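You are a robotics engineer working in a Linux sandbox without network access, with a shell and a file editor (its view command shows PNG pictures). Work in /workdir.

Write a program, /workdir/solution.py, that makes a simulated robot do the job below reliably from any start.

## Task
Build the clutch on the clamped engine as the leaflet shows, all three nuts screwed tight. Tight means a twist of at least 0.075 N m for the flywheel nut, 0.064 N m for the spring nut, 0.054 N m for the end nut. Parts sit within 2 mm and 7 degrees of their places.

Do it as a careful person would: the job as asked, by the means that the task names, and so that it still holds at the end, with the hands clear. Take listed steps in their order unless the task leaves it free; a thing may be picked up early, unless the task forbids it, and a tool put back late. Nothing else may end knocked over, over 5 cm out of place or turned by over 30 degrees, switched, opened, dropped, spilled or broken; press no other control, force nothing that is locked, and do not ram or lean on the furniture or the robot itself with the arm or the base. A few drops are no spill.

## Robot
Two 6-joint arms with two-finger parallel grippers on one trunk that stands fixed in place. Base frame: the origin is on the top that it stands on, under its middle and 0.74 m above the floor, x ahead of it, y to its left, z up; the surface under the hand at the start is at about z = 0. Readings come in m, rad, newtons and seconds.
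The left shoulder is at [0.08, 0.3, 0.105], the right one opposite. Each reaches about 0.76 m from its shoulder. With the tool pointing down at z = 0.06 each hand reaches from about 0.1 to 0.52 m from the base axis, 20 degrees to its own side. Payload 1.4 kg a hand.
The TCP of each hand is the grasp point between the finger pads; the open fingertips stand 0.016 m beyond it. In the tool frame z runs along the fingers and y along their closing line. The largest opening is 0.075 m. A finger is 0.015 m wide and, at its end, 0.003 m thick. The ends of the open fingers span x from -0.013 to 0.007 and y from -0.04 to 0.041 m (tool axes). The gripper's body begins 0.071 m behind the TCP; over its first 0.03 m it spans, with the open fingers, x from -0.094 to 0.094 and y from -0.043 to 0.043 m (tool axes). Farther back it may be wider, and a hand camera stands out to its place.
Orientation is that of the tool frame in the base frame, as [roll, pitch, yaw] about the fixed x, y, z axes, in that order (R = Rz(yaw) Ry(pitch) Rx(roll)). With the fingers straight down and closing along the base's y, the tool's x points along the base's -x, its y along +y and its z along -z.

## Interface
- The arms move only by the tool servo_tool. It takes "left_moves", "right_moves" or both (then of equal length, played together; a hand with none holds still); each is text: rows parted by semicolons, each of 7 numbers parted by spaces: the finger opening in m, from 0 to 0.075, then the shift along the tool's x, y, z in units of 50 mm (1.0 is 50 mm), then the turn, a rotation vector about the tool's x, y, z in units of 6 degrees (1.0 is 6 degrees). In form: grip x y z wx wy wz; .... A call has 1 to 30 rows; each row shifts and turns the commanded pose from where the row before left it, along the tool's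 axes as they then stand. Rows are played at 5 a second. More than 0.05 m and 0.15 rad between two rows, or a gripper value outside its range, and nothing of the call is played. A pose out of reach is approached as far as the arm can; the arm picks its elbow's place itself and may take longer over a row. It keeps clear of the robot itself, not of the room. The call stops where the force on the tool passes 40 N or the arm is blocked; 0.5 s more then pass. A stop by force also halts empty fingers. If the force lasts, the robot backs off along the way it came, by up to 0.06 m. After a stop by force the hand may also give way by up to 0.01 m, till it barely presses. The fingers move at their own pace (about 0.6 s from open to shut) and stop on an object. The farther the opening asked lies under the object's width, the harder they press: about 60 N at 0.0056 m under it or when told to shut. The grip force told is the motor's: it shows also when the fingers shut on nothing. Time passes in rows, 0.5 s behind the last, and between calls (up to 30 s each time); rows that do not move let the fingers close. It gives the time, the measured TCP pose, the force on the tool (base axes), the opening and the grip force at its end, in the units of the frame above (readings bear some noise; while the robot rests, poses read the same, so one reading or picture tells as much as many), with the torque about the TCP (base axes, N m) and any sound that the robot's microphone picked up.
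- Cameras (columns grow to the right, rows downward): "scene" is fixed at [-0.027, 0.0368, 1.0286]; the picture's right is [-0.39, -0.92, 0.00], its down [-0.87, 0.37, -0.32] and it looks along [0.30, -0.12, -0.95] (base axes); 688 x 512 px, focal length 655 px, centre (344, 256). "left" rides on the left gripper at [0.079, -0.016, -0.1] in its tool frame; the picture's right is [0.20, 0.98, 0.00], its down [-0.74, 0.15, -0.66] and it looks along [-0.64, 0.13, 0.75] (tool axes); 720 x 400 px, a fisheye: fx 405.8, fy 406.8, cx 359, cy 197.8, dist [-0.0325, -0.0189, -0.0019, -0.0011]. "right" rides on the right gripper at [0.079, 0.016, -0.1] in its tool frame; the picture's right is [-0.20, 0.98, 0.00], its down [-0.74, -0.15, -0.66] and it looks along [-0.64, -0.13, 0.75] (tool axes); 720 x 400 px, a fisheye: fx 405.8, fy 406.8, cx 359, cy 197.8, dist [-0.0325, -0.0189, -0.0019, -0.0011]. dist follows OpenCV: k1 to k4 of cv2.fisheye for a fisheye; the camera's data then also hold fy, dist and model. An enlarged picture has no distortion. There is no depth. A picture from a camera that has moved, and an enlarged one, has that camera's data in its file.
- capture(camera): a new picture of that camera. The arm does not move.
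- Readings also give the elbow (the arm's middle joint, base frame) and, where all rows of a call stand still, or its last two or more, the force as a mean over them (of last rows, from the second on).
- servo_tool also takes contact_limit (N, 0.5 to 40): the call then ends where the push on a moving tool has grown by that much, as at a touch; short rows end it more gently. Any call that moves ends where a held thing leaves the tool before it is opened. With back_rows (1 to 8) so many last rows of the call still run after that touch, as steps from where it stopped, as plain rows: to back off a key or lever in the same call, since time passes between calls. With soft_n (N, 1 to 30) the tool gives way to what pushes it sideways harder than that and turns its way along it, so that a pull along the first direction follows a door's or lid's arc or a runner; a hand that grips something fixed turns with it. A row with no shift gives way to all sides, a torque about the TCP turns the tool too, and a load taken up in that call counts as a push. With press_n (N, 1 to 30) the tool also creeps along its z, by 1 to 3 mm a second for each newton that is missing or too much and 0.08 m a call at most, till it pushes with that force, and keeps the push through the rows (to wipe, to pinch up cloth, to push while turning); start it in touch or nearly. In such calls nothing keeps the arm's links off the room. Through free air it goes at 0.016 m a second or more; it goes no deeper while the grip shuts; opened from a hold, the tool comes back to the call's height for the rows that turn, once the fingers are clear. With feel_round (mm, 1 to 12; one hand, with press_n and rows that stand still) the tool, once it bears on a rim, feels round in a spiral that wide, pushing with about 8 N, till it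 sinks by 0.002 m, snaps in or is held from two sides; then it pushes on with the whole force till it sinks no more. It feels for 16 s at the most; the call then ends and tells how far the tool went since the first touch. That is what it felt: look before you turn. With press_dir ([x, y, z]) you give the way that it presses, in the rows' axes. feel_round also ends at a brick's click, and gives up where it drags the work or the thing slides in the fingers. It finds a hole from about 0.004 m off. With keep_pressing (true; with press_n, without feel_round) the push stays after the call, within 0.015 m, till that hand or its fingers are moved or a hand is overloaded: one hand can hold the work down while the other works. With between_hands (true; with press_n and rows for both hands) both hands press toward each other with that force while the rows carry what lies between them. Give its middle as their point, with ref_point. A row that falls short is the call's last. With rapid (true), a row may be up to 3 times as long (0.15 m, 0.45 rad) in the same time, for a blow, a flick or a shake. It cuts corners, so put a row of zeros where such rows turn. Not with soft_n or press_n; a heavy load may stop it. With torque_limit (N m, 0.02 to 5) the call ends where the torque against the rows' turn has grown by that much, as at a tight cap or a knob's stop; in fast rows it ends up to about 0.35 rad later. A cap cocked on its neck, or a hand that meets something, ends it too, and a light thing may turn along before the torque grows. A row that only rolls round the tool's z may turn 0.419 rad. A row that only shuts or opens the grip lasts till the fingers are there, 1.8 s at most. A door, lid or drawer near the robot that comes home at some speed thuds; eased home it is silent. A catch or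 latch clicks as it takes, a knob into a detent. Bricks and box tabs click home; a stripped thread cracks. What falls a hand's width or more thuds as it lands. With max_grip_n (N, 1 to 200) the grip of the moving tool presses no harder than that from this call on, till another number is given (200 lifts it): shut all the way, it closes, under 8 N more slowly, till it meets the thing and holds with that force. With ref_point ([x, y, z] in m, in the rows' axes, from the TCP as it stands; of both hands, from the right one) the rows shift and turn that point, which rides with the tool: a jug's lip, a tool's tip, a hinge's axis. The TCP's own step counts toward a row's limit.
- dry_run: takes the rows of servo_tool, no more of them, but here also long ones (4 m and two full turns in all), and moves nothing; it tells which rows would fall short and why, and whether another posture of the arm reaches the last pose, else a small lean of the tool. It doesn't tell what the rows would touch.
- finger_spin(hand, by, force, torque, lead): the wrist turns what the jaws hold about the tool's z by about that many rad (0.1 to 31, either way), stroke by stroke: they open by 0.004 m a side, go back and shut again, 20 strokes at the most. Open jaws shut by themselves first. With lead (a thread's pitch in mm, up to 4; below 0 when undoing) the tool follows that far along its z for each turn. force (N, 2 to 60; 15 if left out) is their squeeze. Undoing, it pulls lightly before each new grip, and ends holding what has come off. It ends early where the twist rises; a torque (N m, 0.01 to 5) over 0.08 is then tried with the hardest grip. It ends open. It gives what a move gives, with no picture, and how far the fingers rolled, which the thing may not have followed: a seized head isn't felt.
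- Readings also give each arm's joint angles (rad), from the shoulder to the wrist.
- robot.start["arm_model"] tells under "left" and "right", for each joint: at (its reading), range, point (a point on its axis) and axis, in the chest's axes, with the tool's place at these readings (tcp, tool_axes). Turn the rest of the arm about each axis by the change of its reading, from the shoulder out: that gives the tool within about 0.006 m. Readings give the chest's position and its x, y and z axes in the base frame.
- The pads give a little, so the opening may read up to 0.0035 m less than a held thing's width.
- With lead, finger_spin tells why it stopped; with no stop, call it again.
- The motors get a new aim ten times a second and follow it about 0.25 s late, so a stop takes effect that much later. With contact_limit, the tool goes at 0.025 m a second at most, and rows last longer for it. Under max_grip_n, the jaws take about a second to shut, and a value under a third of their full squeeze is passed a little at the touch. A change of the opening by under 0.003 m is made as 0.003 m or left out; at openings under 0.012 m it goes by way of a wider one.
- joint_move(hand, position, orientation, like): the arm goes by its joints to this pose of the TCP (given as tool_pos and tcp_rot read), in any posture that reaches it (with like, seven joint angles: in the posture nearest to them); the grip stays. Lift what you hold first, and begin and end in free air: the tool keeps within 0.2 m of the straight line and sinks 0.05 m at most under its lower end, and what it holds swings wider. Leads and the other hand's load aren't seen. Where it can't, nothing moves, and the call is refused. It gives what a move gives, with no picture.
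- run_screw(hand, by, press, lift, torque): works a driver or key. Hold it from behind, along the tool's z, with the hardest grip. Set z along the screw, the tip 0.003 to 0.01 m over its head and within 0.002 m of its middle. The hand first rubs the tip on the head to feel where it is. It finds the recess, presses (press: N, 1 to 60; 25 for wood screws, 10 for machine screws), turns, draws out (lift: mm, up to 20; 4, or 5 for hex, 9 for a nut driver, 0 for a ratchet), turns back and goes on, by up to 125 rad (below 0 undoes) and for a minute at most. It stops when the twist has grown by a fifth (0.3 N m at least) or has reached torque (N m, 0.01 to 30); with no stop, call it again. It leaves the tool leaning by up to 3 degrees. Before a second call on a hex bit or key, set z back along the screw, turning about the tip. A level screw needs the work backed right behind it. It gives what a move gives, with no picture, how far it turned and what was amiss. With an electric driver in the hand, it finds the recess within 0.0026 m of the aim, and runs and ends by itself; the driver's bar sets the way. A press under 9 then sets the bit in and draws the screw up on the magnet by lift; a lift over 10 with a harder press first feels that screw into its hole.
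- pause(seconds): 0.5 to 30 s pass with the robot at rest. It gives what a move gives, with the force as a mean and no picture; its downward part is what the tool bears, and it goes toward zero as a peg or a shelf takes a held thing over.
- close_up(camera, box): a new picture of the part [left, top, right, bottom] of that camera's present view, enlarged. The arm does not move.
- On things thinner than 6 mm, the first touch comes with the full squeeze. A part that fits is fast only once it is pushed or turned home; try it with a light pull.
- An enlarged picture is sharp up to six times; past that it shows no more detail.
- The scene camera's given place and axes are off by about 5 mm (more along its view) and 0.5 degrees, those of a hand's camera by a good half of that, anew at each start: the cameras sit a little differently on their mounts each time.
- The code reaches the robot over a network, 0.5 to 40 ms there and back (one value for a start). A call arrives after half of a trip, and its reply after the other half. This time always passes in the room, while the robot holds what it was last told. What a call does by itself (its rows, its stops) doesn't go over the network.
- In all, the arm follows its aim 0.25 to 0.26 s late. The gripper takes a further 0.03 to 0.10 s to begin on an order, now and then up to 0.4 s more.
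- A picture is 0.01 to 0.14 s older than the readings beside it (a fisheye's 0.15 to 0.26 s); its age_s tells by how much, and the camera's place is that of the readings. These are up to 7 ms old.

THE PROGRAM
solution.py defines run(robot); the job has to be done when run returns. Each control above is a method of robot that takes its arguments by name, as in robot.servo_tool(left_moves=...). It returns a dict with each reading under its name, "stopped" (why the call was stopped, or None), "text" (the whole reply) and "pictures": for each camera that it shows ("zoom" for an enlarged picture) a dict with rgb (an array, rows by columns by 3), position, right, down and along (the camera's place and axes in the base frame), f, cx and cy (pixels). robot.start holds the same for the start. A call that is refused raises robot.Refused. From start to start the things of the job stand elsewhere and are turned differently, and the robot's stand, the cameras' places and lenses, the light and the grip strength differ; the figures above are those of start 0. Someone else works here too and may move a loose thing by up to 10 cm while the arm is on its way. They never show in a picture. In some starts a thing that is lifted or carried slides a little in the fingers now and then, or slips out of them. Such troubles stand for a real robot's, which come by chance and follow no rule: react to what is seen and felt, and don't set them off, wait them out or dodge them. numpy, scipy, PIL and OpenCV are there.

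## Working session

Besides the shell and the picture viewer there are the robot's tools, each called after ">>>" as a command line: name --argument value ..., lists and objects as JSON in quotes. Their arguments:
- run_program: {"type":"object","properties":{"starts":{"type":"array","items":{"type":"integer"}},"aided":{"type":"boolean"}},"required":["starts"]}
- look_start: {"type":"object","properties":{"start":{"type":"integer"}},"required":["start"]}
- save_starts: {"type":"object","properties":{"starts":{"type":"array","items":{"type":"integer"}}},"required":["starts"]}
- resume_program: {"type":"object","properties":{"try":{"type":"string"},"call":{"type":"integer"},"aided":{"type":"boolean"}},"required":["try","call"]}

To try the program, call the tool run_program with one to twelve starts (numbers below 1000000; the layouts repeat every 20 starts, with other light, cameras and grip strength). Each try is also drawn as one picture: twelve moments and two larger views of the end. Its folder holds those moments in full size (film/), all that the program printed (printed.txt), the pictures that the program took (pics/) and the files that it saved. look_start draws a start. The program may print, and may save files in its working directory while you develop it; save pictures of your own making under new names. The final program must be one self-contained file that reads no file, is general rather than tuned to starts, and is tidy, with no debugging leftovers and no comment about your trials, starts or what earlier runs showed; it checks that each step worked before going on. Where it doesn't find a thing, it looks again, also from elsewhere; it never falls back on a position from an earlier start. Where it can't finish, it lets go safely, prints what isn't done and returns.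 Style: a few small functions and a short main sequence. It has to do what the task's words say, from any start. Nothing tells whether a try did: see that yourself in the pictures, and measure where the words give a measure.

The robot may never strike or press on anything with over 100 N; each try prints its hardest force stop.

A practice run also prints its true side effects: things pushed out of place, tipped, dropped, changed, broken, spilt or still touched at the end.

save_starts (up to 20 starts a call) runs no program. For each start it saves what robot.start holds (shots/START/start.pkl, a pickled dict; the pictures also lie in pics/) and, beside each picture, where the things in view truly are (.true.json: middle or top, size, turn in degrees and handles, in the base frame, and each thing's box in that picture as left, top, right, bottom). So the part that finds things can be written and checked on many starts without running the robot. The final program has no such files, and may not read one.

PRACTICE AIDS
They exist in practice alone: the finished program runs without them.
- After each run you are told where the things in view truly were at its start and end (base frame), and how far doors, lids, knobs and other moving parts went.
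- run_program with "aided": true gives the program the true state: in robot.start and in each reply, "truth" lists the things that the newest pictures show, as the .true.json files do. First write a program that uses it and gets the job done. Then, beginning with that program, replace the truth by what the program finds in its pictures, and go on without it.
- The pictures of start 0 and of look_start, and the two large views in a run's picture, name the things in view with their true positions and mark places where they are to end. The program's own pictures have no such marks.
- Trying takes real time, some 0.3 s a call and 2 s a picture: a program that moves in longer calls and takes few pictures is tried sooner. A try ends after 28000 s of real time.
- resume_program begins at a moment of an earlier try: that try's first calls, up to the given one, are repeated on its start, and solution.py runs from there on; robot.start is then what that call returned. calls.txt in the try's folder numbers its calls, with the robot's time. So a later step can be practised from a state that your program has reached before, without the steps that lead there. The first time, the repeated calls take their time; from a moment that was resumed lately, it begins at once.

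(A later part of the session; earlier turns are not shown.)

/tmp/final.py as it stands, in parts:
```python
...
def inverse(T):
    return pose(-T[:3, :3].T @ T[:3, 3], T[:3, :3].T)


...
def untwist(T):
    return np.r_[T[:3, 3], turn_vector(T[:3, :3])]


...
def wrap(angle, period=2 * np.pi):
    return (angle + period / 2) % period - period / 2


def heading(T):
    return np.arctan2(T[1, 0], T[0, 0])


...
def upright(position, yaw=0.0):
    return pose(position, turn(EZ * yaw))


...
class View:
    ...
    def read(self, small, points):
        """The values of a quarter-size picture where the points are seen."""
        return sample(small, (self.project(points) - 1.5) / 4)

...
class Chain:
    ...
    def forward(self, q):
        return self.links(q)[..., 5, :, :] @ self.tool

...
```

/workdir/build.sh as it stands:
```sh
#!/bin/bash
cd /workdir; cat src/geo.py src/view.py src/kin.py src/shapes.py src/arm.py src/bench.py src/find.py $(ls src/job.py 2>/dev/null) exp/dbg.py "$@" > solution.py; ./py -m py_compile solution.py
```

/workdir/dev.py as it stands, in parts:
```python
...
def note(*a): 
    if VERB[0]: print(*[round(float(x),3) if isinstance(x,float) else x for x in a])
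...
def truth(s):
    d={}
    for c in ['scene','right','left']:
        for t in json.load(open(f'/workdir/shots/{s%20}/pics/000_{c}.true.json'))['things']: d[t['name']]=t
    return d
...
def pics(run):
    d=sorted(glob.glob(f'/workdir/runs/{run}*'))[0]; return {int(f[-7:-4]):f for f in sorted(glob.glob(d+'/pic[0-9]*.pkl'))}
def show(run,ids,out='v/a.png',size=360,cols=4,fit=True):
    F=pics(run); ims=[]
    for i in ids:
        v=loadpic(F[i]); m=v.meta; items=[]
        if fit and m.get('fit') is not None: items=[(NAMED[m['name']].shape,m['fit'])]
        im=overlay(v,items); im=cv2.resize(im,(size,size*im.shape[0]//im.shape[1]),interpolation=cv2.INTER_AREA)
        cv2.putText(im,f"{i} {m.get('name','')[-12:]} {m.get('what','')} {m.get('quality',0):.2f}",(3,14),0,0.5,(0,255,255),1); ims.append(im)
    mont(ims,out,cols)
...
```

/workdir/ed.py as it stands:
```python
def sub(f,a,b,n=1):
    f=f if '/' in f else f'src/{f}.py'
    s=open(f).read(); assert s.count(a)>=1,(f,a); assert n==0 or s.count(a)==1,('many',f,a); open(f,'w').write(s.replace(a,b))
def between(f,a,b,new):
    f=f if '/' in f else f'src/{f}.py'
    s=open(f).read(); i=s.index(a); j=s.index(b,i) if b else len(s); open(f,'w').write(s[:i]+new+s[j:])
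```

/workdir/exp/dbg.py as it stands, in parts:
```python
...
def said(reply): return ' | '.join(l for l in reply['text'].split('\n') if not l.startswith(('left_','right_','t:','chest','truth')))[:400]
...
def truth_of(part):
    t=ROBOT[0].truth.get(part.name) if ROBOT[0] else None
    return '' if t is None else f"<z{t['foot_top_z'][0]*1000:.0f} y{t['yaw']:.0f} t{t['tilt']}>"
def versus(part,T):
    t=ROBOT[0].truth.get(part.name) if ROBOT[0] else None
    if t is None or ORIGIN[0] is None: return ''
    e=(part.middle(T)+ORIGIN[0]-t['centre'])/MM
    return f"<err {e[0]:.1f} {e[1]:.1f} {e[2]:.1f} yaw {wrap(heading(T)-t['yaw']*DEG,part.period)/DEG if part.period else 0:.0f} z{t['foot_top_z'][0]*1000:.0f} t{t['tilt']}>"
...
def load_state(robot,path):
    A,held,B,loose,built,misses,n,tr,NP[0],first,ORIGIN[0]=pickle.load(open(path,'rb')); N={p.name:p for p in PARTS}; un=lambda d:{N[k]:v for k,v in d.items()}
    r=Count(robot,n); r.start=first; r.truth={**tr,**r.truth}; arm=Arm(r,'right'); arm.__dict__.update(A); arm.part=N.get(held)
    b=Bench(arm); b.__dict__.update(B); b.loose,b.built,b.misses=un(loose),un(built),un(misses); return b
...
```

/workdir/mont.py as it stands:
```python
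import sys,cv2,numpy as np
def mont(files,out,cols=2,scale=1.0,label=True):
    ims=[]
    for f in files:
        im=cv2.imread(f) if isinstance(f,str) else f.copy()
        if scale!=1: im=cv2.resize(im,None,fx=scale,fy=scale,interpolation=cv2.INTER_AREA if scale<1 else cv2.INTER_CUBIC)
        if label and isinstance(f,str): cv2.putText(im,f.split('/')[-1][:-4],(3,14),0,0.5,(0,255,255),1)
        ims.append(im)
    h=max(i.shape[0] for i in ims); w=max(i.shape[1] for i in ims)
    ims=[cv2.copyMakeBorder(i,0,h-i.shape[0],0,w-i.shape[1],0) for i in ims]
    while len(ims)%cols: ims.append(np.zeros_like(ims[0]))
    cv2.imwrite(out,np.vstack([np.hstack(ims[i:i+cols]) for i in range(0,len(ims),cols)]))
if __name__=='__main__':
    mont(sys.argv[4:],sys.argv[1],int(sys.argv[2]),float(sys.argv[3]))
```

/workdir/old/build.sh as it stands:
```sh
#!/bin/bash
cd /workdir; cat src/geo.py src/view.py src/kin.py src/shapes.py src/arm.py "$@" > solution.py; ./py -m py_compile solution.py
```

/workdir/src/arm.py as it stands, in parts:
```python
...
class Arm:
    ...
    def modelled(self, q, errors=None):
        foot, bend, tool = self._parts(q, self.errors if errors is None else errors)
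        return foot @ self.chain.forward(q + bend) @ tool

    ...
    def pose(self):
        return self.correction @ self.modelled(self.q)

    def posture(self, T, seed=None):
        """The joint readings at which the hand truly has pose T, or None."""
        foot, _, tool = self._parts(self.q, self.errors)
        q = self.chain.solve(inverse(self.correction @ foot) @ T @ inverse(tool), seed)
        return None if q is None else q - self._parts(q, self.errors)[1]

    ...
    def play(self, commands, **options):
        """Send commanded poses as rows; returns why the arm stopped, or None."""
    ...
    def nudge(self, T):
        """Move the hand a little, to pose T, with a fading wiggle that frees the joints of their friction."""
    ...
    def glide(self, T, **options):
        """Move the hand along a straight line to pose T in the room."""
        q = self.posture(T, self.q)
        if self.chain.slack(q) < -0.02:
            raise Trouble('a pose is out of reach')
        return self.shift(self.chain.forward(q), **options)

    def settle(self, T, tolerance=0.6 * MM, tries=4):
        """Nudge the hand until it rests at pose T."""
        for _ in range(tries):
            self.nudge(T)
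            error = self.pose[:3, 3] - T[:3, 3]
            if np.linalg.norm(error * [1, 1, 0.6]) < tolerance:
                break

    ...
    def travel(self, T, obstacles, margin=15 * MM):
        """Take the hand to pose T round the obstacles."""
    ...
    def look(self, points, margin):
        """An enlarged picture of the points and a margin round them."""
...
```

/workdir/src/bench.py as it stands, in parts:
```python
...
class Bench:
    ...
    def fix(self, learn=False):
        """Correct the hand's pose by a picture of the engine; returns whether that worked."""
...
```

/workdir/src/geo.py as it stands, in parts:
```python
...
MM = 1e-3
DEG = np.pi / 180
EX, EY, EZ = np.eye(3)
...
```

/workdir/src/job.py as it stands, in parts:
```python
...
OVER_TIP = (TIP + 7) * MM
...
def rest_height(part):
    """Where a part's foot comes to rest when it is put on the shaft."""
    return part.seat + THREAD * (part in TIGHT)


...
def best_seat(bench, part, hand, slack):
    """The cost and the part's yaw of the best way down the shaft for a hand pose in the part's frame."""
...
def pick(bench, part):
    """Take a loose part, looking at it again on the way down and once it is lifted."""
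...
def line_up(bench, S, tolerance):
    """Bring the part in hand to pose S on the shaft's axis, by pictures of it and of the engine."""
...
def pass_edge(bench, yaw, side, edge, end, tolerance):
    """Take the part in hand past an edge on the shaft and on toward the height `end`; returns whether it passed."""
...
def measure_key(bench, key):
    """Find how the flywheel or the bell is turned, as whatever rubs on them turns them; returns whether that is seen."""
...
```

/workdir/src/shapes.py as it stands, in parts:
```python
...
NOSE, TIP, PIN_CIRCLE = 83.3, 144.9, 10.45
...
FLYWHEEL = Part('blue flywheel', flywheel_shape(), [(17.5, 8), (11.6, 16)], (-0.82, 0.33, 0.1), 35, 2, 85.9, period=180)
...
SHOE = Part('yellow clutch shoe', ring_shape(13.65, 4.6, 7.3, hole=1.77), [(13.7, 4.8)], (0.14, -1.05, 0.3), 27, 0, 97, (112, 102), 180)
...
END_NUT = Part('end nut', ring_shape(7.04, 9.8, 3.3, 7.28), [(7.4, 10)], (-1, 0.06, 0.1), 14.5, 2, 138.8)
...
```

```bash
cd /workdir; cat > exp/w1.py <<'EOF'
def run(robot):
    b=load_state(robot,'/workdir/runs/037_start90/state_04.pkl'); arm=b.arm; part=SHOE
    pick(b,part); hand=inverse(arm.held); cost,yaw=best_seat(b,part,hand,0.03)
    travel(b,upright(EZ*OVER_TIP,yaw)@hand)
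    pass_edge(b,yaw,0,TIP*MM,115.5*MM,0.9*MM); pass_edge(b,yaw,0,112*MM,105.5*MM,0.9*MM)
    rng=np.random.default_rng(1); z=97*MM
    height=lambda:(arm.pose@arm.held)[2,3]
    for trial in range(36):
        measure_key(b,FLYWHEEL); yaw=yaw+wrap(heading(b.built[FLYWHEEL])-yaw,np.pi)
        if trial%3==0: a=rng.uniform(0,7); off=1.0*MM*np.array([np.cos(a),np.sin(a),0]); dy=rng.choice([-1,1])*4*DEG
        S=upright(off+EZ*105.5*MM,yaw+dy); line_up(b,S,0.55*MM)
        aim=lambda h,side=(0,0),y=0:upright([*S[:2,3]+side,h],heading(S)+y)@inverse(arm.held)
        arm.glide(aim(z-2*MM),step=3*MM,contact_limit=10); h0=height(); method='ABC'[trial%3]; res=[]; t0=ROBOT[0].t
        if h0>z+2.5*MM:
            if method=='A':
                for size in (1.8*MM,3.5*MM):
                    poses = [aim(height() - 5 * MM, size * np.sin(a / 6) * np.array([np.cos(a), np.sin(a)]), 45 * size * np.sin(0.67 * a)) for a in np.arange(24) * np.pi / 4]
                    arm.play([arm.chain.forward(arm.posture(T, arm.q)) for T in poses]); arm.glide(aim(z-2*MM),step=3*MM,contact_limit=10); res.append(height())
                    if height()<z+2.5*MM: break
            if method=='B':
                arm.command=arm.reading
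                arm.play([arm.command]*3,press_n=6,feel_round=4,press_dir=[float(x) for x in -arm.pose[2,:3]]); note('   feel',said(arm.reply)); arm.command=arm.reading
                arm.glide(aim(z-2*MM),step=3*MM,contact_limit=10); res.append(height())
            if method=='C':
                for size in (1.2*MM,2.4*MM):
                    h=height()
                    poses = [aim(h+(2*MM if k%2==0 else -4*MM), size * np.sin(0.05+k/30*3) * np.array([np.cos(k*0.6), np.sin(k*0.6)]), 55 * size * np.sin(0.41 * k)) for k in range(30)]
                    arm.play([arm.chain.forward(arm.posture(T, arm.q)) for T in poses]); arm.glide(aim(z-2*MM),step=3*MM,contact_limit=10); res.append(height())
                    if height()<z+2.5*MM: break
        note('RESULT',method,off/MM,dy/DEG,round(h0/MM,1),np.array(res)/MM,round(ROBOT[0].t-t0),truth_of(part),truth_of(FLYWHEEL))
        arm.glide(aim(107*MM),step=4*MM)
EOF
./build.sh exp/w1.py
```

```text
(no output)
```

>>> resume_program --try "037_start90" --call 334 --aided true

```text
start 90: the program crashed; ended at 797 s after 105 calls; force stops 0; side effects: cl shoe is still touched; picture: runs/038_start90/film.png
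truly, at the start (base frame, m): brass collet middle [0.219, 0.137, 0.021], turned -61.0 degrees; blue flywheel middle [0.347, -0.349, 0.008], turned 121.0 degrees; pressure plate middle [0.222, 0.085, 0.019], turned 14.0 degrees; yellow clutch shoe middle [0.275, -0.193, 0.02], turned 46.0 degrees; clutch spring middle [0.433, -0.043, 0.005], turned 20.0 degrees; two-speed clutch bell middle [0.154, -0.095, 0.021], turned 73.0 degrees; large pinion middle [0.374, -0.174, 0.021], turned 146.0 degrees; small pinion middle [0.322, 0.092, 0.021], turned 164.0 degrees; flywheel nut middle [0.186, -0.23, 0.007], turned -168.0 degrees; spring nut middle [0.324, -0.184, 0.021], turned -79.0 degrees; end nut middle [0.269, 0.14, 0.022], turned -86.0 degrees; long coil spring middle [0.377, 0.288, 0.034], turned -20.0 degrees; short coil spring middle [0.329, 0.288, 0.032], turned 120.0 degrees; thick spring collar middle [0.377, 0.338, 0.016], turned -90.0 degrees; thin spring collar middle [0.329, 0.338, 0.013], turned -90.0 degrees; spring cup middle [0.377, 0.388, 0.015], turned -90.0 degrees
truly, at the end (base frame, m): blue flywheel middle [0.285, -0.079, 0.094], turned -174.0 degrees; pressure plate middle [0.285, -0.08, 0.095], turned 6.0 degrees; yellow clutch shoe middle [0.286, -0.079, 0.105], turned -172.0 degrees; clutch spring middle [0.433, -0.043, 0.005], turned 20.0 degrees; two-speed clutch bell middle [0.154, -0.095, 0.021], turned 73.0 degrees; large pinion middle [0.374, -0.174, 0.021], turned 146.0 degrees; small pinion middle [0.322, 0.092, 0.021], turned 164.0 degrees; flywheel nut middle [0.285, -0.08, 0.103], turned -117.0 degrees; spring nut middle [0.324, -0.184, 0.021], turned -79.0 degrees; end nut middle [0.269, 0.14, 0.022], turned -86.0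 degrees; long coil spring middle [0.377, 0.288, 0.034], turned -20.0 degrees; short coil spring middle [0.329, 0.288, 0.032], turned 120.0 degrees; thick spring collar middle [0.377, 0.338, 0.016], turned -90.0 degrees; thin spring collar middle [0.329, 0.338, 0.013], turned -90.0 degrees; spring cup middle [0.377, 0.388, 0.015], turned -90.0 degrees; short coil spring middle [0.281, 0.288, 0.032], turned 50.0 degrees
Traceback (most recent call last):
  File "solution.py", line 1984, in run
    S=upright(off+EZ*105.5*MM,yaw+dy); line_up(b,S,0.55*MM)
                                       ~~~~~~~^^^^^^^^^^^^^
  File "solution.py", line 1620, in line_up
    look_in_hand(bench, S[2, 3] < TIP * MM)
    ~~~~~~~~~~~~^^^^^^^^^^^^^^^^^^^^^^^^^^^
  File "solution.py", line 1539, in look_in_hand
    raise Trouble(f'the {part.name} is not seen in the fingers')
<run_path>.Trouble: the yellow clutch shoe is not seen in the fingers
```

```bash
cd /workdir; W=260 ./lg 038_start90 'key' | grep -v "engine 0\| off "; ./py -c "
from dev import *
F=pics('038_start90'); ids=list(F)[-4:]; show('038_start90',ids,size=400)"
```

```text
[381 709]   key blue flywheel False 0.78 0.2 [ 0.1   0.72 94.08] change 34 <err 0.0 0.0 -0.1 yaw 36 z86 t0>
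[384 712]   held 0.75 [-0.02 -0.08 -0.04 -0.19  0.29  0.03] y 0.19 0.026 <err 0.5 -0.6 0.4 yaw -0 z106 t1>
[386 714] RESULT A [-0.9  -0.43  0.  ] 4.0 96.6 [] 0 <z97 y-176 t0> <z86 y-179 t0>
[389 715]   key blue flywheel False 0.85 0.26 [ 0.04  0.2  93.51] change -28 <err 0.0 0.0 -0.1 yaw -29 z86 t0>
[392 718]   held 0.75 [-0.02 -0.03 -0.03 -0.02  0.28 -0.07] y 0.18 0.026 <err -0.6 0.1 -0.5 yaw -0 z106 t0>
[395 737]    feel right joints allow a turn about the tool's z of: [3.142, -1.047] | the right tool went since the first touch: [0.0001, -0.0006, -0.0042]
[396 738]   STOP stopped in row 1 (right hand): the force on the tool changed by as much as was asked; the commanded pose now lies on the row's line, as far along as the tool got right joints allow a turn about the tool's z of: [3.142, -1.047] | stopped in row
[396 738] RESULT B [-0.9  -0.43  0.  ] 4.0 101.6 [97.4] 18 <z96 y-176 t1> <z86 y-177 t1>
[399 739]   key blue flywheel False 0.81 0.21 [ 0.09  0.37 93.77] change -48 <err 0.0 0.0 -0.1 yaw -52 z86 t0>
[402 742]   held 0.74 [0.01 0.07 0.04 1.41 0.11 0.18] y 0.2 0.026 <err -0.1 -0.1 -0.6 yaw 0 z105 t1>
[406 745] RESULT C [-0.9  -0.43  0.  ] 4.0 97.1 [] 0 <z97 y-176 t0> <z86 y-176 t0>
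[409 747]   key blue flywheel False 0.78 0.24 [ 0.2   0.58 93.88] change -28 <err 0.0 0.0 -0.1 yaw -32 z86 t0>
[412 750]   held 0.75 [-0.03 -0.03 -0.02 -0.02  0.16 -0.14] y 0.18 0.026 <err 0.1 0.7 -0.1 yaw -0 z105 t0>
[421 763]   STOP stopped in row 1 (right hand): the force on the tool changed by as much as was asked; the commanded pose now lies on the row's line, as far along as the tool got right joints allow a turn about the tool's z of: [3.142, -1.047] | stopped in row
[423 769] RESULT A [0.53 0.85 0.  ] 4.0 102.6 [102.71 102.5 ] 12 <z102 y-177 t1> <z86 y-175 t1>
[426 770]   key blue flywheel True 0.78 0.34 [-0.5   0.49 94.08] change 4 <err 0.0 0.0 -0.1 yaw -1 z86 t0>
[429 773]   held 0.76 [ 0.11 -0.07 -0.05  0.31  0.05  0.  ] y 0.27 0.026 <err -0.8 0.6 -0.0 yaw -1 z105 t1>
[432 792]    feel right joints allow a turn about the tool's z of: [3.316, -1.047] | the right tool went since the first touch: [0.0001, -0.0005, -0.0004]
[433 793] RESULT B [0.53 0.85 0.  ] 4.0 103.4 [102.3] 18 <z102 y-172 t1> <z85 y-174 t1>
[436 794]   key blue flywheel False 0.14 0 [ 5.73 -1.   94.13] change -20 <err 0.0 -1.0 -0.1 yaw -22 z86 t0>
[439 797]   held 0.24 [-1.36  4.01  4.36  3.83  3.11 -0.82] y -1.25 0.026 <err 0.6 0.8 9.0 yaw -0 z102 t1>
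```

View /workdir/v/a.png

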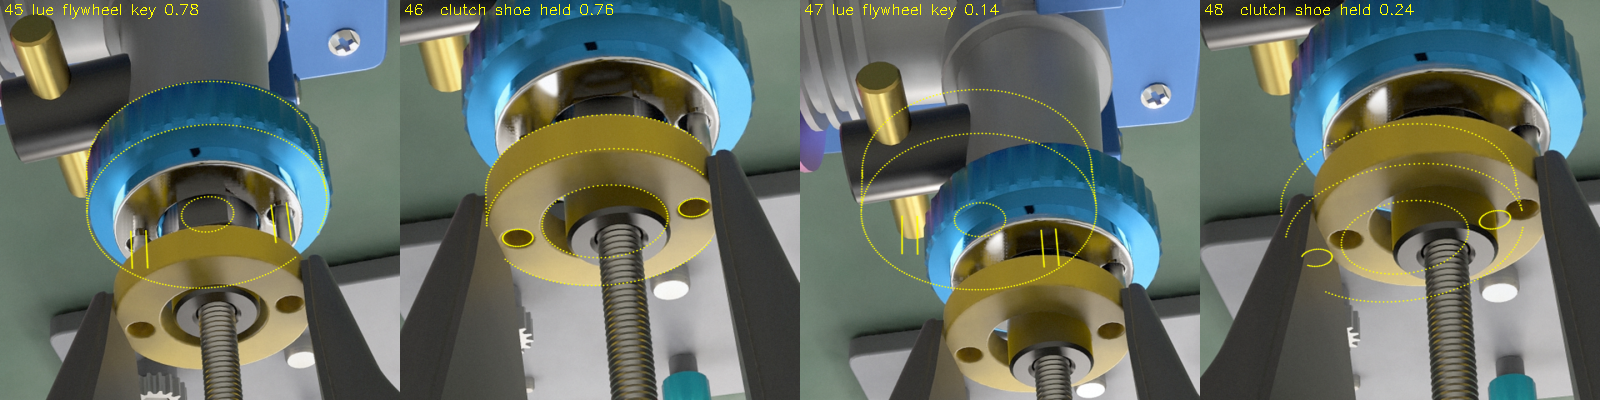

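```bash
cd /workdir; ./py - <<'EOF'
s=open('exp/w1.py').read()
s=s.replace("measure_key(b,FLYWHEEL); yaw=yaw+wrap(heading(b.built[FLYWHEEL])-yaw,np.pi)","yaw=yaw+wrap(ROBOT[0].truth[FLYWHEEL.name]['yaw']*DEG-yaw,np.pi)")
s=s.replace("trial%3==0","trial%2==0").replace("'ABC'[trial%3]","'AC'[trial%2]").replace("range(36)","range(50)").replace("*4*DEG","*5*DEG")
open('exp/w1.py','w').write(s)
EOF
./build.sh exp/w1.py
```

```text
(no output)
```

>>> resume_program --try "037_start90" --call 334 --aided true

```text
start 90: the program crashed; ended at 818 s after 131 calls; force stops 0; side effects: cl plate is still touched; cl shoe is still touched; picture: runs/039_start90/film.png
truly, at the start (base frame, m): brass collet middle [0.219, 0.137, 0.021], turned -61.0 degrees; blue flywheel middle [0.347, -0.349, 0.008], turned 121.0 degrees; pressure plate middle [0.222, 0.085, 0.019], turned 14.0 degrees; yellow clutch shoe middle [0.275, -0.193, 0.02], turned 46.0 degrees; clutch spring middle [0.433, -0.043, 0.005], turned 20.0 degrees; two-speed clutch bell middle [0.154, -0.095, 0.021], turned 73.0 degrees; large pinion middle [0.374, -0.174, 0.021], turned 146.0 degrees; small pinion middle [0.322, 0.092, 0.021], turned 164.0 degrees; flywheel nut middle [0.186, -0.23, 0.007], turned -168.0 degrees; spring nut middle [0.324, -0.184, 0.021], turned -79.0 degrees; end nut middle [0.269, 0.14, 0.022], turned -86.0 degrees; long coil spring middle [0.377, 0.288, 0.034], turned -20.0 degrees; short coil spring middle [0.329, 0.288, 0.032], turned 120.0 degrees; thick spring collar middle [0.377, 0.338, 0.016], turned -90.0 degrees; thin spring collar middle [0.329, 0.338, 0.013], turned -90.0 degrees; spring cup middle [0.377, 0.388, 0.015], turned -90.0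 degrees
truly, at the end (base frame, m): blue flywheel middle [0.285, -0.08, 0.094], turned 165.0 degrees; pressure plate middle [0.285, -0.08, 0.095], turned -12.0 degrees; yellow clutch shoe middle [0.286, -0.08, 0.1], turned 165.0 degrees; clutch spring middle [0.433, -0.043, 0.005], turned 20.0 degrees; two-speed clutch bell middle [0.154, -0.095, 0.021], turned 73.0 degrees; large pinion middle [0.374, -0.174, 0.021], turned 146.0 degrees; small pinion middle [0.322, 0.092, 0.021], turned 164.0 degrees; flywheel nut middle [0.285, -0.08, 0.103], turned -118.0 degrees; spring nut middle [0.324, -0.184, 0.021], turned -79.0 degrees; end nut middle [0.269, 0.14, 0.022], turned -86.0 degrees; long coil spring middle [0.377, 0.288, 0.034], turned -20.0 degrees; short coil spring middle [0.329, 0.288, 0.032], turned 120.0 degrees; thick spring collar middle [0.377, 0.338, 0.016], turned -90.0 degrees; thin spring collar middle [0.329, 0.338, 0.013], turned -90.0 degrees; spring cup middle [0.377, 0.388, 0.015], turned -90.0 degrees; short coil spring middle [0.281, 0.288, 0.032], turned 50.0 degrees
Traceback (most recent call last):
  File "solution.py", line 1984, in run
    S=upright(off+EZ*105.5*MM,yaw+dy); line_up(b,S,0.55*MM)
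                                       ~~~~~~~^^^^^^^^^^^^^
  File "solution.py", line 1620, in line_up
    look_in_hand(bench, S[2, 3] < TIP * MM)
    ~~~~~~~~~~~~^^^^^^^^^^^^^^^^^^^^^^^^^^^
  File "solution.py", line 1539, in look_in_hand
    raise Trouble(f'the {part.name} is not seen in the fingers')
<run_path>.Trouble: the yellow clutch shoe is not seen in the fingers
```

```bash
cd /workdir; grep RESULT runs/039_start90/log.txt
```

```text
[376 705] RESULT A [-0.9  -0.43  0.  ] 5.0 98.4 [] 0 <z98 y-177 t1> <z86 y180 t0>
[389 716] RESULT C [-0.9  -0.43  0.  ] 5.0 98.0 [] 0 <z98 y-174 t0> <z86 y-177 t1>
[403 737] RESULT A [0.53 0.85 0.  ] 5.0 102.7 [102.43 102.84] 12 <z102 y-173 t1> <z86 y-175 t1>
[411 750] RESULT C [0.53 0.85 0.  ] 5.0 101.5 [97.93] 7 <z98 y-170 t0> <z86 y-170 t1>
[421 767] RESULT A [0.94 0.35 0.  ] -5.0 102.3 [101.27 101.29] 12 <z101 y-175 t1> <z86 y-177 t1>
[432 783] RESULT C [0.94 0.35 0.  ] -5.0 101.2 [97.68] 7 <z98 y178 t0> <z85 y177 t2>
[441 792] RESULT A [-0.98  0.18  0.  ] -5.0 98.3 [] 0 <z98 y172 t0> <z86 y175 t0>
[461 814] RESULT C [-0.98  0.18  0.  ] -5.0 96.7 [] 0 <z97 y169 t1> <z86 y169 t0>
```

```bash
cd /workdir; W=260 ./lg 039_start90 '^.441' ; ./py -c "
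from dev import *
F=pics('039_start90'); ids=list(F)[-4:]; show('039_start90',ids,size=400)"
```

```text
[441 792] RESULT A [-0.98  0.18  0.  ] -5.0 98.3 [] 0 <z98 y172 t0> <z86 y175 t0>
[445 796]   held 0.76 [ 0.06 -0.05  0.05 -0.13 -0.06  0.02] y 0.21 0.026 <err 0.5 -0.3 0.5 yaw 0 z105 t0>
[446 796]   engine 0.94 [-0.65  1.01  0.46  0.03  0.1  -0.08]
[446 796]   off [ 0.56 -1.38  0.33 -0.13  0.25  0.24] <err -0.3 0.6 0.2 yaw 0 z105 t0>
[449 799]   engine 0.89 [-0.87  0.78 -0.64  0.08  0.3   0.01]
[449 799]   off [ 0.82 -0.45  0.24  0.27  0.05 -0.33] <err -0.7 0.8 1.2 yaw -0 z105 t0>
[452 803]   engine 0.67 [-1.9   3.72 -2.4   0.87 -0.63 -1.11]
[452 803]   off [ 2.62 -1.97  1.61 -0.85  1.47  0.86] <err -3.3 2.6 3.6 yaw 1 z103 t0>
[455 806]   engine 0.21 [-29.2   22.35 -16.41   0.22  -0.18  -0.33]
[455 806]   off [ 1.63 -2.04 -5.38 -0.41 -0.4  -0.05] <err -3.3 2.5 2.6 yaw 1 z97 t2>
[458 809]   engine 0.17 [-30.81  27.1  -19.45   0.51   0.62  -0.28]
[458 809]   off [ 1.02 -1.83 -6.08 -0.52 -0.29  0.03] <err -2.7 2.2 1.9 yaw 1 z97 t2>
[461 814] RESULT C [-0.98  0.18  0.  ] -5.0 96.7 [] 0 <z97 y169 t1> <z86 y169 t0>
[465 818]   held -0.08 [ 3.61 22.11  0.84 19.76  0.01  4.87] y 3.21 0.026 <err -11.0 -17.5 2.5 yaw 5 z97 t2>
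```

View /workdir/v/a.png

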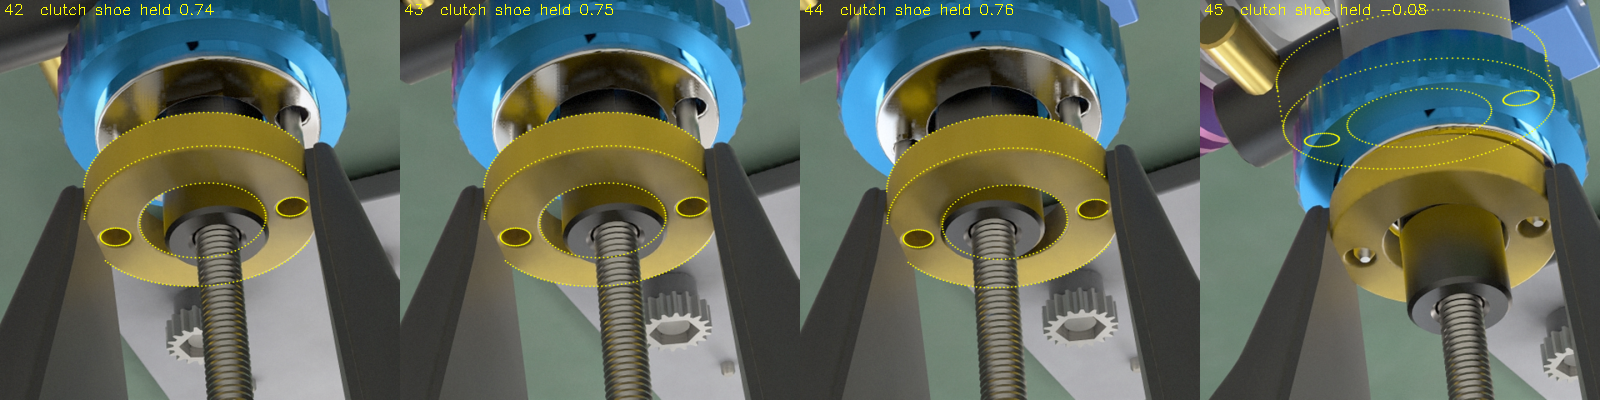

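```bash
cd /workdir; ls runs/039_start90/pics | tail -16; tail -25 runs/039_start90/calls.txt | cut -c1-150; ./py -c "
import glob,cv2
from mont import mont
F=sorted(glob.glob('runs/039_start90/pics/*.png'))[-7:-1]
mont([cv2.resize(cv2.imread(f),(520,520)) for f in F],'v/a.png',3)"
```

```text
489_zoom.json
489_zoom.png
494_zoom.json
494_zoom.png
495_zoom.json
495_zoom.png
498_zoom.json
498_zoom.png
501_zoom.json
501_zoom.png
504_zoom.json
504_zoom.png
507_zoom.json
507_zoom.png
515_zoom.json
515_zoom.png
441 792.1 s servo_tool
442 793.4 s servo_tool
443 794.1 s servo_tool
444 795.6 s servo_tool
445 795.6 s close_up
446 796.3 s close_up
447 797.9 s servo_tool
448 799.4 s servo_tool
449 799.4 s close_up
450 801.2 s servo_tool
451 802.7 s servo_tool
452 802.7 s close_up
453 804.4 s servo_tool
454 805.9 s servo_tool
455 805.9 s close_up
456 807.5 s servo_tool
457 809.0 s servo_tool
458 809.0 s close_up
459 810.7 s servo_tool
460 812.2 s servo_tool
461 814.0 s servo_tool
462 815.2 s servo_tool
463 816.2 s servo_tool
464 817.7 s servo_tool
465 817.7 s close_up
```

View /workdir/v/a.png

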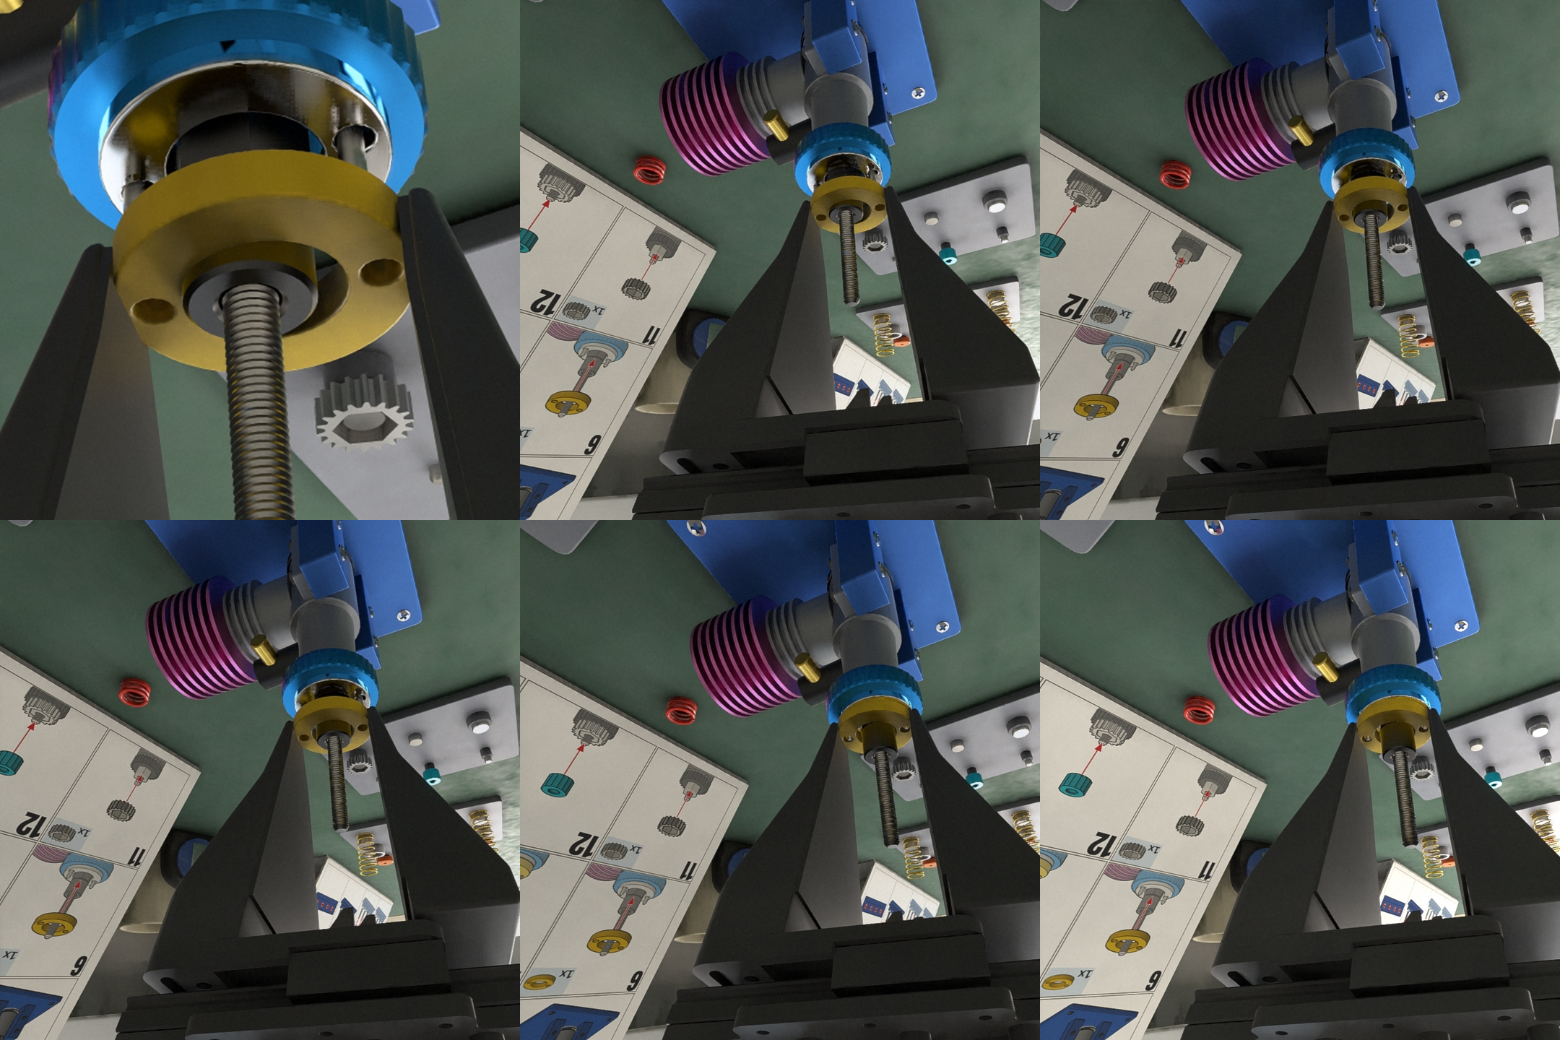

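```bash
cd /workdir; cat > /tmp/e.py <<'EOF'
import sys; sys.path.insert(0,'/workdir')
from ed import *
between('job','    for k in range(5):\n        bench.fix(learn','def press_down','''    bench.fix(learn=True)
    unbent = arm.correction
    for _ in range(4):
        off = untwist(inverse(S) @ arm.pose @ arm.held)
        note('  off', off / U6, versus(arm.part, arm.pose @ arm.held))  #dbg
        if np.hypot(*off[:2]) < tolerance and np.abs(off[3:]).max() < 1.5 * DEG:
            return
        arm.settle(S @ inverse(arm.held), 0.5 * MM, 2)
        bench.fix()
        if np.linalg.norm((arm.pose - unbent @ arm.modelled(arm.q))[:3, 3]) > 3 * MM:  # the part bears on something
            note('  bent')  #dbg
            arm.correction = unbent
            return arm.nudge(S @ inverse(arm.held))


''')
EOF
./py /tmp/e.py; ./py - <<'EOF'
s=open('exp/w1.py').read()
s=s.replace("a=rng.uniform(0,7); off=1.0*MM","a=rng.uniform(-1.3,2.3); off=0.7*MM").replace("line_up(b,S,0.55*MM)","line_up(b,S,0.7*MM)")
open('exp/w1.py','w').write(s)
EOF
./build.sh exp/w1.py
```

```text
(no output)
```

>>> resume_program --try "037_start90" --call 334 --aided true

```text
start 90: the program crashed; ended at 913 s after 173 calls; force stops 0; side effects: cl shoe is still touched; picture: runs/040_start90/film.png
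truly, at the start (base frame, m): brass collet middle [0.219, 0.137, 0.021], turned -61.0 degrees; blue flywheel middle [0.347, -0.349, 0.008], turned 121.0 degrees; pressure plate middle [0.222, 0.085, 0.019], turned 14.0 degrees; yellow clutch shoe middle [0.275, -0.193, 0.02], turned 46.0 degrees; clutch spring middle [0.433, -0.043, 0.005], turned 20.0 degrees; two-speed clutch bell middle [0.154, -0.095, 0.021], turned 73.0 degrees; large pinion middle [0.374, -0.174, 0.021], turned 146.0 degrees; small pinion middle [0.322, 0.092, 0.021], turned 164.0 degrees; flywheel nut middle [0.186, -0.23, 0.007], turned -168.0 degrees; spring nut middle [0.324, -0.184, 0.021], turned -79.0 degrees; end nut middle [0.269, 0.14, 0.022], turned -86.0 degrees; long coil spring middle [0.377, 0.288, 0.034], turned -20.0 degrees; short coil spring middle [0.329, 0.288, 0.032], turned 120.0 degrees; thick spring collar middle [0.377, 0.338, 0.016], turned -90.0 degrees; thin spring collar middle [0.329, 0.338, 0.013], turned -90.0 degrees; spring cup middle [0.377, 0.388, 0.015], turned -90.0 degrees
truly, at the end (base frame, m): blue flywheel middle [0.285, -0.08, 0.094], turned 152.0 degrees; pressure plate middle [0.285, -0.08, 0.096], turned -29.0 degrees; yellow clutch shoe middle [0.286, -0.08, 0.1], turned 149.0 degrees; clutch spring middle [0.433, -0.043, 0.005], turned 20.0 degrees; two-speed clutch bell middle [0.154, -0.095, 0.021], turned 73.0 degrees; large pinion middle [0.374, -0.174, 0.021], turned 146.0 degrees; small pinion middle [0.322, 0.092, 0.021], turned 164.0 degrees; flywheel nut middle [0.285, -0.08, 0.103], turned -117.0 degrees; spring nut middle [0.324, -0.184, 0.021], turned -79.0 degrees; end nut middle [0.269, 0.14, 0.022], turned -86.0 degrees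; long coil spring middle [0.377, 0.288, 0.034], turned -20.0 degrees; short coil spring middle [0.329, 0.288, 0.032], turned 120.0 degrees; thick spring collar middle [0.377, 0.338, 0.016], turned -90.0 degrees; thin spring collar middle [0.329, 0.338, 0.013], turned -90.0 degrees; spring cup middle [0.377, 0.388, 0.015], turned -90.0 degrees; short coil spring middle [0.281, 0.288, 0.032], turned 50.0 degrees
Traceback (most recent call last):
  File "solution.py", line 1990, in run
    S=upright(off+EZ*105.5*MM,yaw+dy); line_up(b,S,0.7*MM)
                                       ~~~~~~~^^^^^^^^^^^^
  File "solution.py", line 1620, in line_up
    look_in_hand(bench, S[2, 3] < TIP * MM)
    ~~~~~~~~~~~~^^^^^^^^^^^^^^^^^^^^^^^^^^^
  File "solution.py", line 1539, in look_in_hand
    raise Trouble(f'the {part.name} is not seen in the fingers')
<run_path>.Trouble: the yellow clutch shoe is not seen in the fingers
```

```bash
cd /workdir; grep "RESULT\|bent" runs/040_start90/log.txt
```

```text
[385 721] RESULT A [0.6  0.36 0.  ] 5.0 101.2 [101.26 101.37] 12 <z101 y-177 t1> <z86 y-179 t0>
[401 748] RESULT C [0.6  0.36 0.  ] 5.0 102.3 [102.28 101.47] 15 <z101 y-175 t0> <z86 y-177 t1>
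[416 770] RESULT A [ 0.5  -0.49  0.  ] 5.0 102.3 [101.39 101.3 ] 12 <z101 y-173 t1> <z86 y-174 t0>
[429 794] RESULT C [ 0.5  -0.49  0.  ] 5.0 102.1 [101.25  97.2 ] 15 <z97 y-169 t0> <z85 y-172 t1>
[439 811] RESULT A [-0.36  0.6   0.  ] -5.0 102.0 [102.18  97.5 ] 12 <z97 y-178 t1> <z86 y-179 t1>
[448 820] RESULT C [-0.36  0.6   0.  ] -5.0 97.8 [] 0 <z97 y176 t1> <z86 y179 t1>
[458 837] RESULT A [0.68 0.16 0.  ] -5.0 102.6 [102.34 101.45] 12 <z101 y172 t0> <z86 y171 t0>
[466 844]   bent
[472 862] RESULT C [0.68 0.16 0.  ] -5.0 103.4 [102.45 102.44] 15 <z101 y165 t1> <z85 y164 t2>
[502 908] RESULT A [-0.08  0.7   0.  ] -5.0 106.1 [105.1  105.49] 13 <z99 y154 t5> <z86 y154 t0>
```

```bash
cd /workdir; W=200 ./lg 040_start90 '^.458' | cut -c1-140; ./py -c "
import glob,cv2
from mont import mont
F=sorted(glob.glob('runs/040_start90/pics/*.png'))[-12:]
print(F)
mont([cv2.resize(cv2.imread(f),(390,390)) for f in F],'v/a.png',4)"
```

```text
[458 837] RESULT A [0.68 0.16 0.  ] -5.0 102.6 [102.34 101.45] 12 <z101 y172 t0> <z86 y171 t0>
[462 841]   held 0.76 [ 0.23 -0.12 -0.29  0.19 -1.   -0.06] y 0.54 0.026 <err -0.6 0.9 -0.4 yaw -0 z104 t1>
[463 841]   engine 0.95 [-0.68  0.26 -1.22  0.14  0.05  0.08]
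[463 841]   off [-0.36 -0.97 -0.01  0.29 -0.15 -0.23] <err -0.7 1.0 0.9 yaw 0 z104 t1>
[466 844]   engine 0.76 [-3.09  1.26 -3.71  0.66 -0.54  0.07]
[466 844]   bent
[472 862] RESULT C [0.68 0.16 0.  ] -5.0 103.4 [102.45 102.44] 15 <z101 y165 t1> <z85 y164 t2>
[476 866]   held 0.56 [ 1.14  1.44 -0.1   2.57 -1.33  1.95] y 1.52 0.026 <err -1.3 -0.2 0.7 yaw 2 z105 t2>
[477 866]   engine 0.72 [-2.98  2.23 -3.14  0.86 -0.54 -0.08]
[477 866]   off [ 1.02 -1.62  4.27  2.54  0.11  1.76] <err -2.4 1.8 4.3 yaw 3 z104 t2>
[482 873]   engine 0.36 [-45.79   8.65 -16.67   1.4    0.07  -0.39]
[482 873]   off [ 0.1  -3.29  0.45  3.58 -2.78 -0.31] <err -0.8 3.0 4.4 yaw 3 z100 t5>
[487 880]   engine 0.4 [-43.1    9.85 -17.3    1.32   0.1   -0.44]
[487 880]   off [-0.81 -4.66  0.25  3.07 -2.69 -0.42] <err 0.5 4.0 4.2 yaw 3 z100 t5>
[490 884]   STOP stopped in row 5 (right hand): the arm was blocked; the commanded pose is now the measured one right joints allow a turn ab
[492 886]   engine 0.35 [-43.57  10.55 -23.22   0.02   0.29  -1.16]
[492 886]   off [ 0.5  -2.24  0.42  3.56 -2.84 -0.46] <err -1.6 2.2 4.4 yaw 3 z100 t5>
[497 893]   engine 0.35 [-45.84   8.78 -16.56   1.17   0.15  -0.46]
[498 895]   STOP stopped in row 8 (right hand): the force on the tool changed by as much as was asked; the commanded pose now lies on the ro
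[502 908]   STOP stopped in row 2 (right hand): the force on the tool changed by as much as was asked; the commanded pose now lies on the ro
[502 908] RESULT A [-0.08  0.7   0.  ] -5.0 106.1 [105.1  105.49] 13 <z99 y154 t5> <z86 y154 t0>
[507 913]   held -0.81 [-11.72 -33.38  -5.97 -37.48   3.79  -6.51] y -8.87 0.026 <err 21.2 22.6 -4.9 yaw -4 z96 t6>
['runs/040_start90/pics/502_zoom.png', 'runs/040_start90/pics/503_zoom.png', 'runs/040_start90/pics/512_zoom.png', 'runs/040_start90/pics/513_zoom.png', 'runs/040_start90/pics/516_zoom.png', 'runs/040_start90/pics/527_zoom.png', 'runs/040_start90/pics/528_zoom.png', 'runs/040_start90/pics/533_zoom.png', 'runs/040_start90/pics/538_zoom.png', 'runs/040_start90/pics/543_zoom.png', 'runs/040_start90/pics/548_zoom.png', 'runs/040_start90/pics/559_zoom.png']
```

View /workdir/v/a.png

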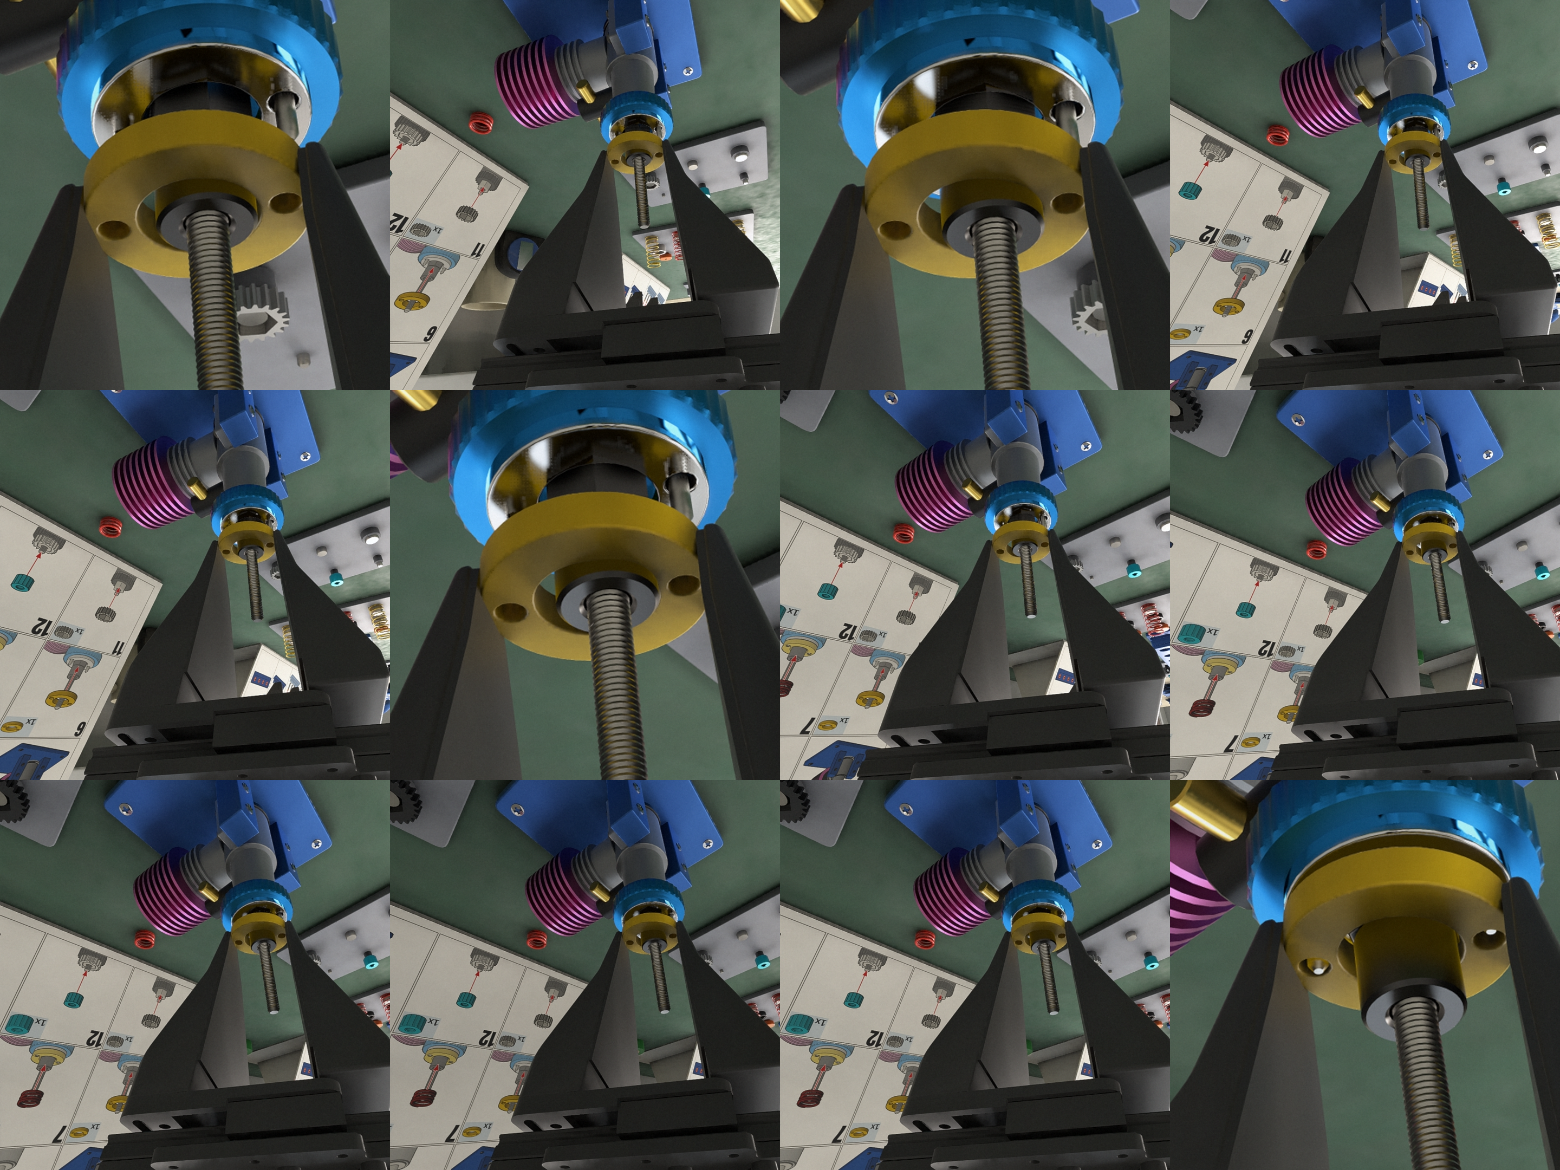

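```bash
cd /workdir; cat > exp/w2.py <<'EOF'
def run(robot):
    b=load_state(robot,'/workdir/runs/037_start61/state_10.pkl'); arm=b.arm; part=END_NUT
    pick(b,part); hand=inverse(arm.held); cost,yaw=best_seat(b,part,hand,0.03)
    travel(b,upright(EZ*OVER_TIP,yaw)@hand)
    rng=np.random.default_rng(1); z=rest_height(part)
    height=lambda:(arm.pose@arm.held)[2,3]
    def tz():
        arm.look(EZ*0.145,0.01); t=ROBOT[0].truth[part.name]; return f"{height()/MM:.1f}/{t['foot_top_z'][0]*1000:.0f}/{t['centre'][2]*1000:.0f}/t{t['tilt']}"
    for trial in range(40):
        if trial%2==0: a=rng.uniform(0,7); off=(0.6+trial/40*1.2)*MM*np.array([np.cos(a),np.sin(a),0])
        S=upright(off+EZ*148.4*MM,yaw); line_up(b,S,0.55*MM)
        aim=lambda h,side=(0,0),y=0:upright([*S[:2,3]+side,h],heading(S)+y)@inverse(arm.held)
        arm.glide(aim(z-2*MM),step=3*MM,contact_limit=10); method='AC'[trial%2]; res=[tz()]
        for size in (1.8*MM,3.5*MM):
            h=height()
            if method=='A':
                poses = [aim(h - 5 * MM, size * np.sin(a / 6) * np.array([np.cos(a), np.sin(a)]), 45 * size * np.sin(0.67 * a)) for a in np.arange(24) * np.pi / 4]
            else:
                size*=2/3
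                poses = [aim(h+(2*MM if k%2==0 else -4*MM), size * np.sin(0.05+k/30*3) * np.array([np.cos(k*0.6), np.sin(k*0.6)]), 55 * size * np.sin(0.41 * k)) for k in range(30)]
            arm.play([arm.chain.forward(arm.posture(T, arm.q)) for T in poses]); arm.glide(aim(z-2*MM),step=3*MM,contact_limit=10); res.append(tz())
        note('RESULT',method,off/MM,res)
        arm.glide(aim(150*MM),step=4*MM)
EOF
./build.sh exp/w2.py
```

```text
(no output)
```

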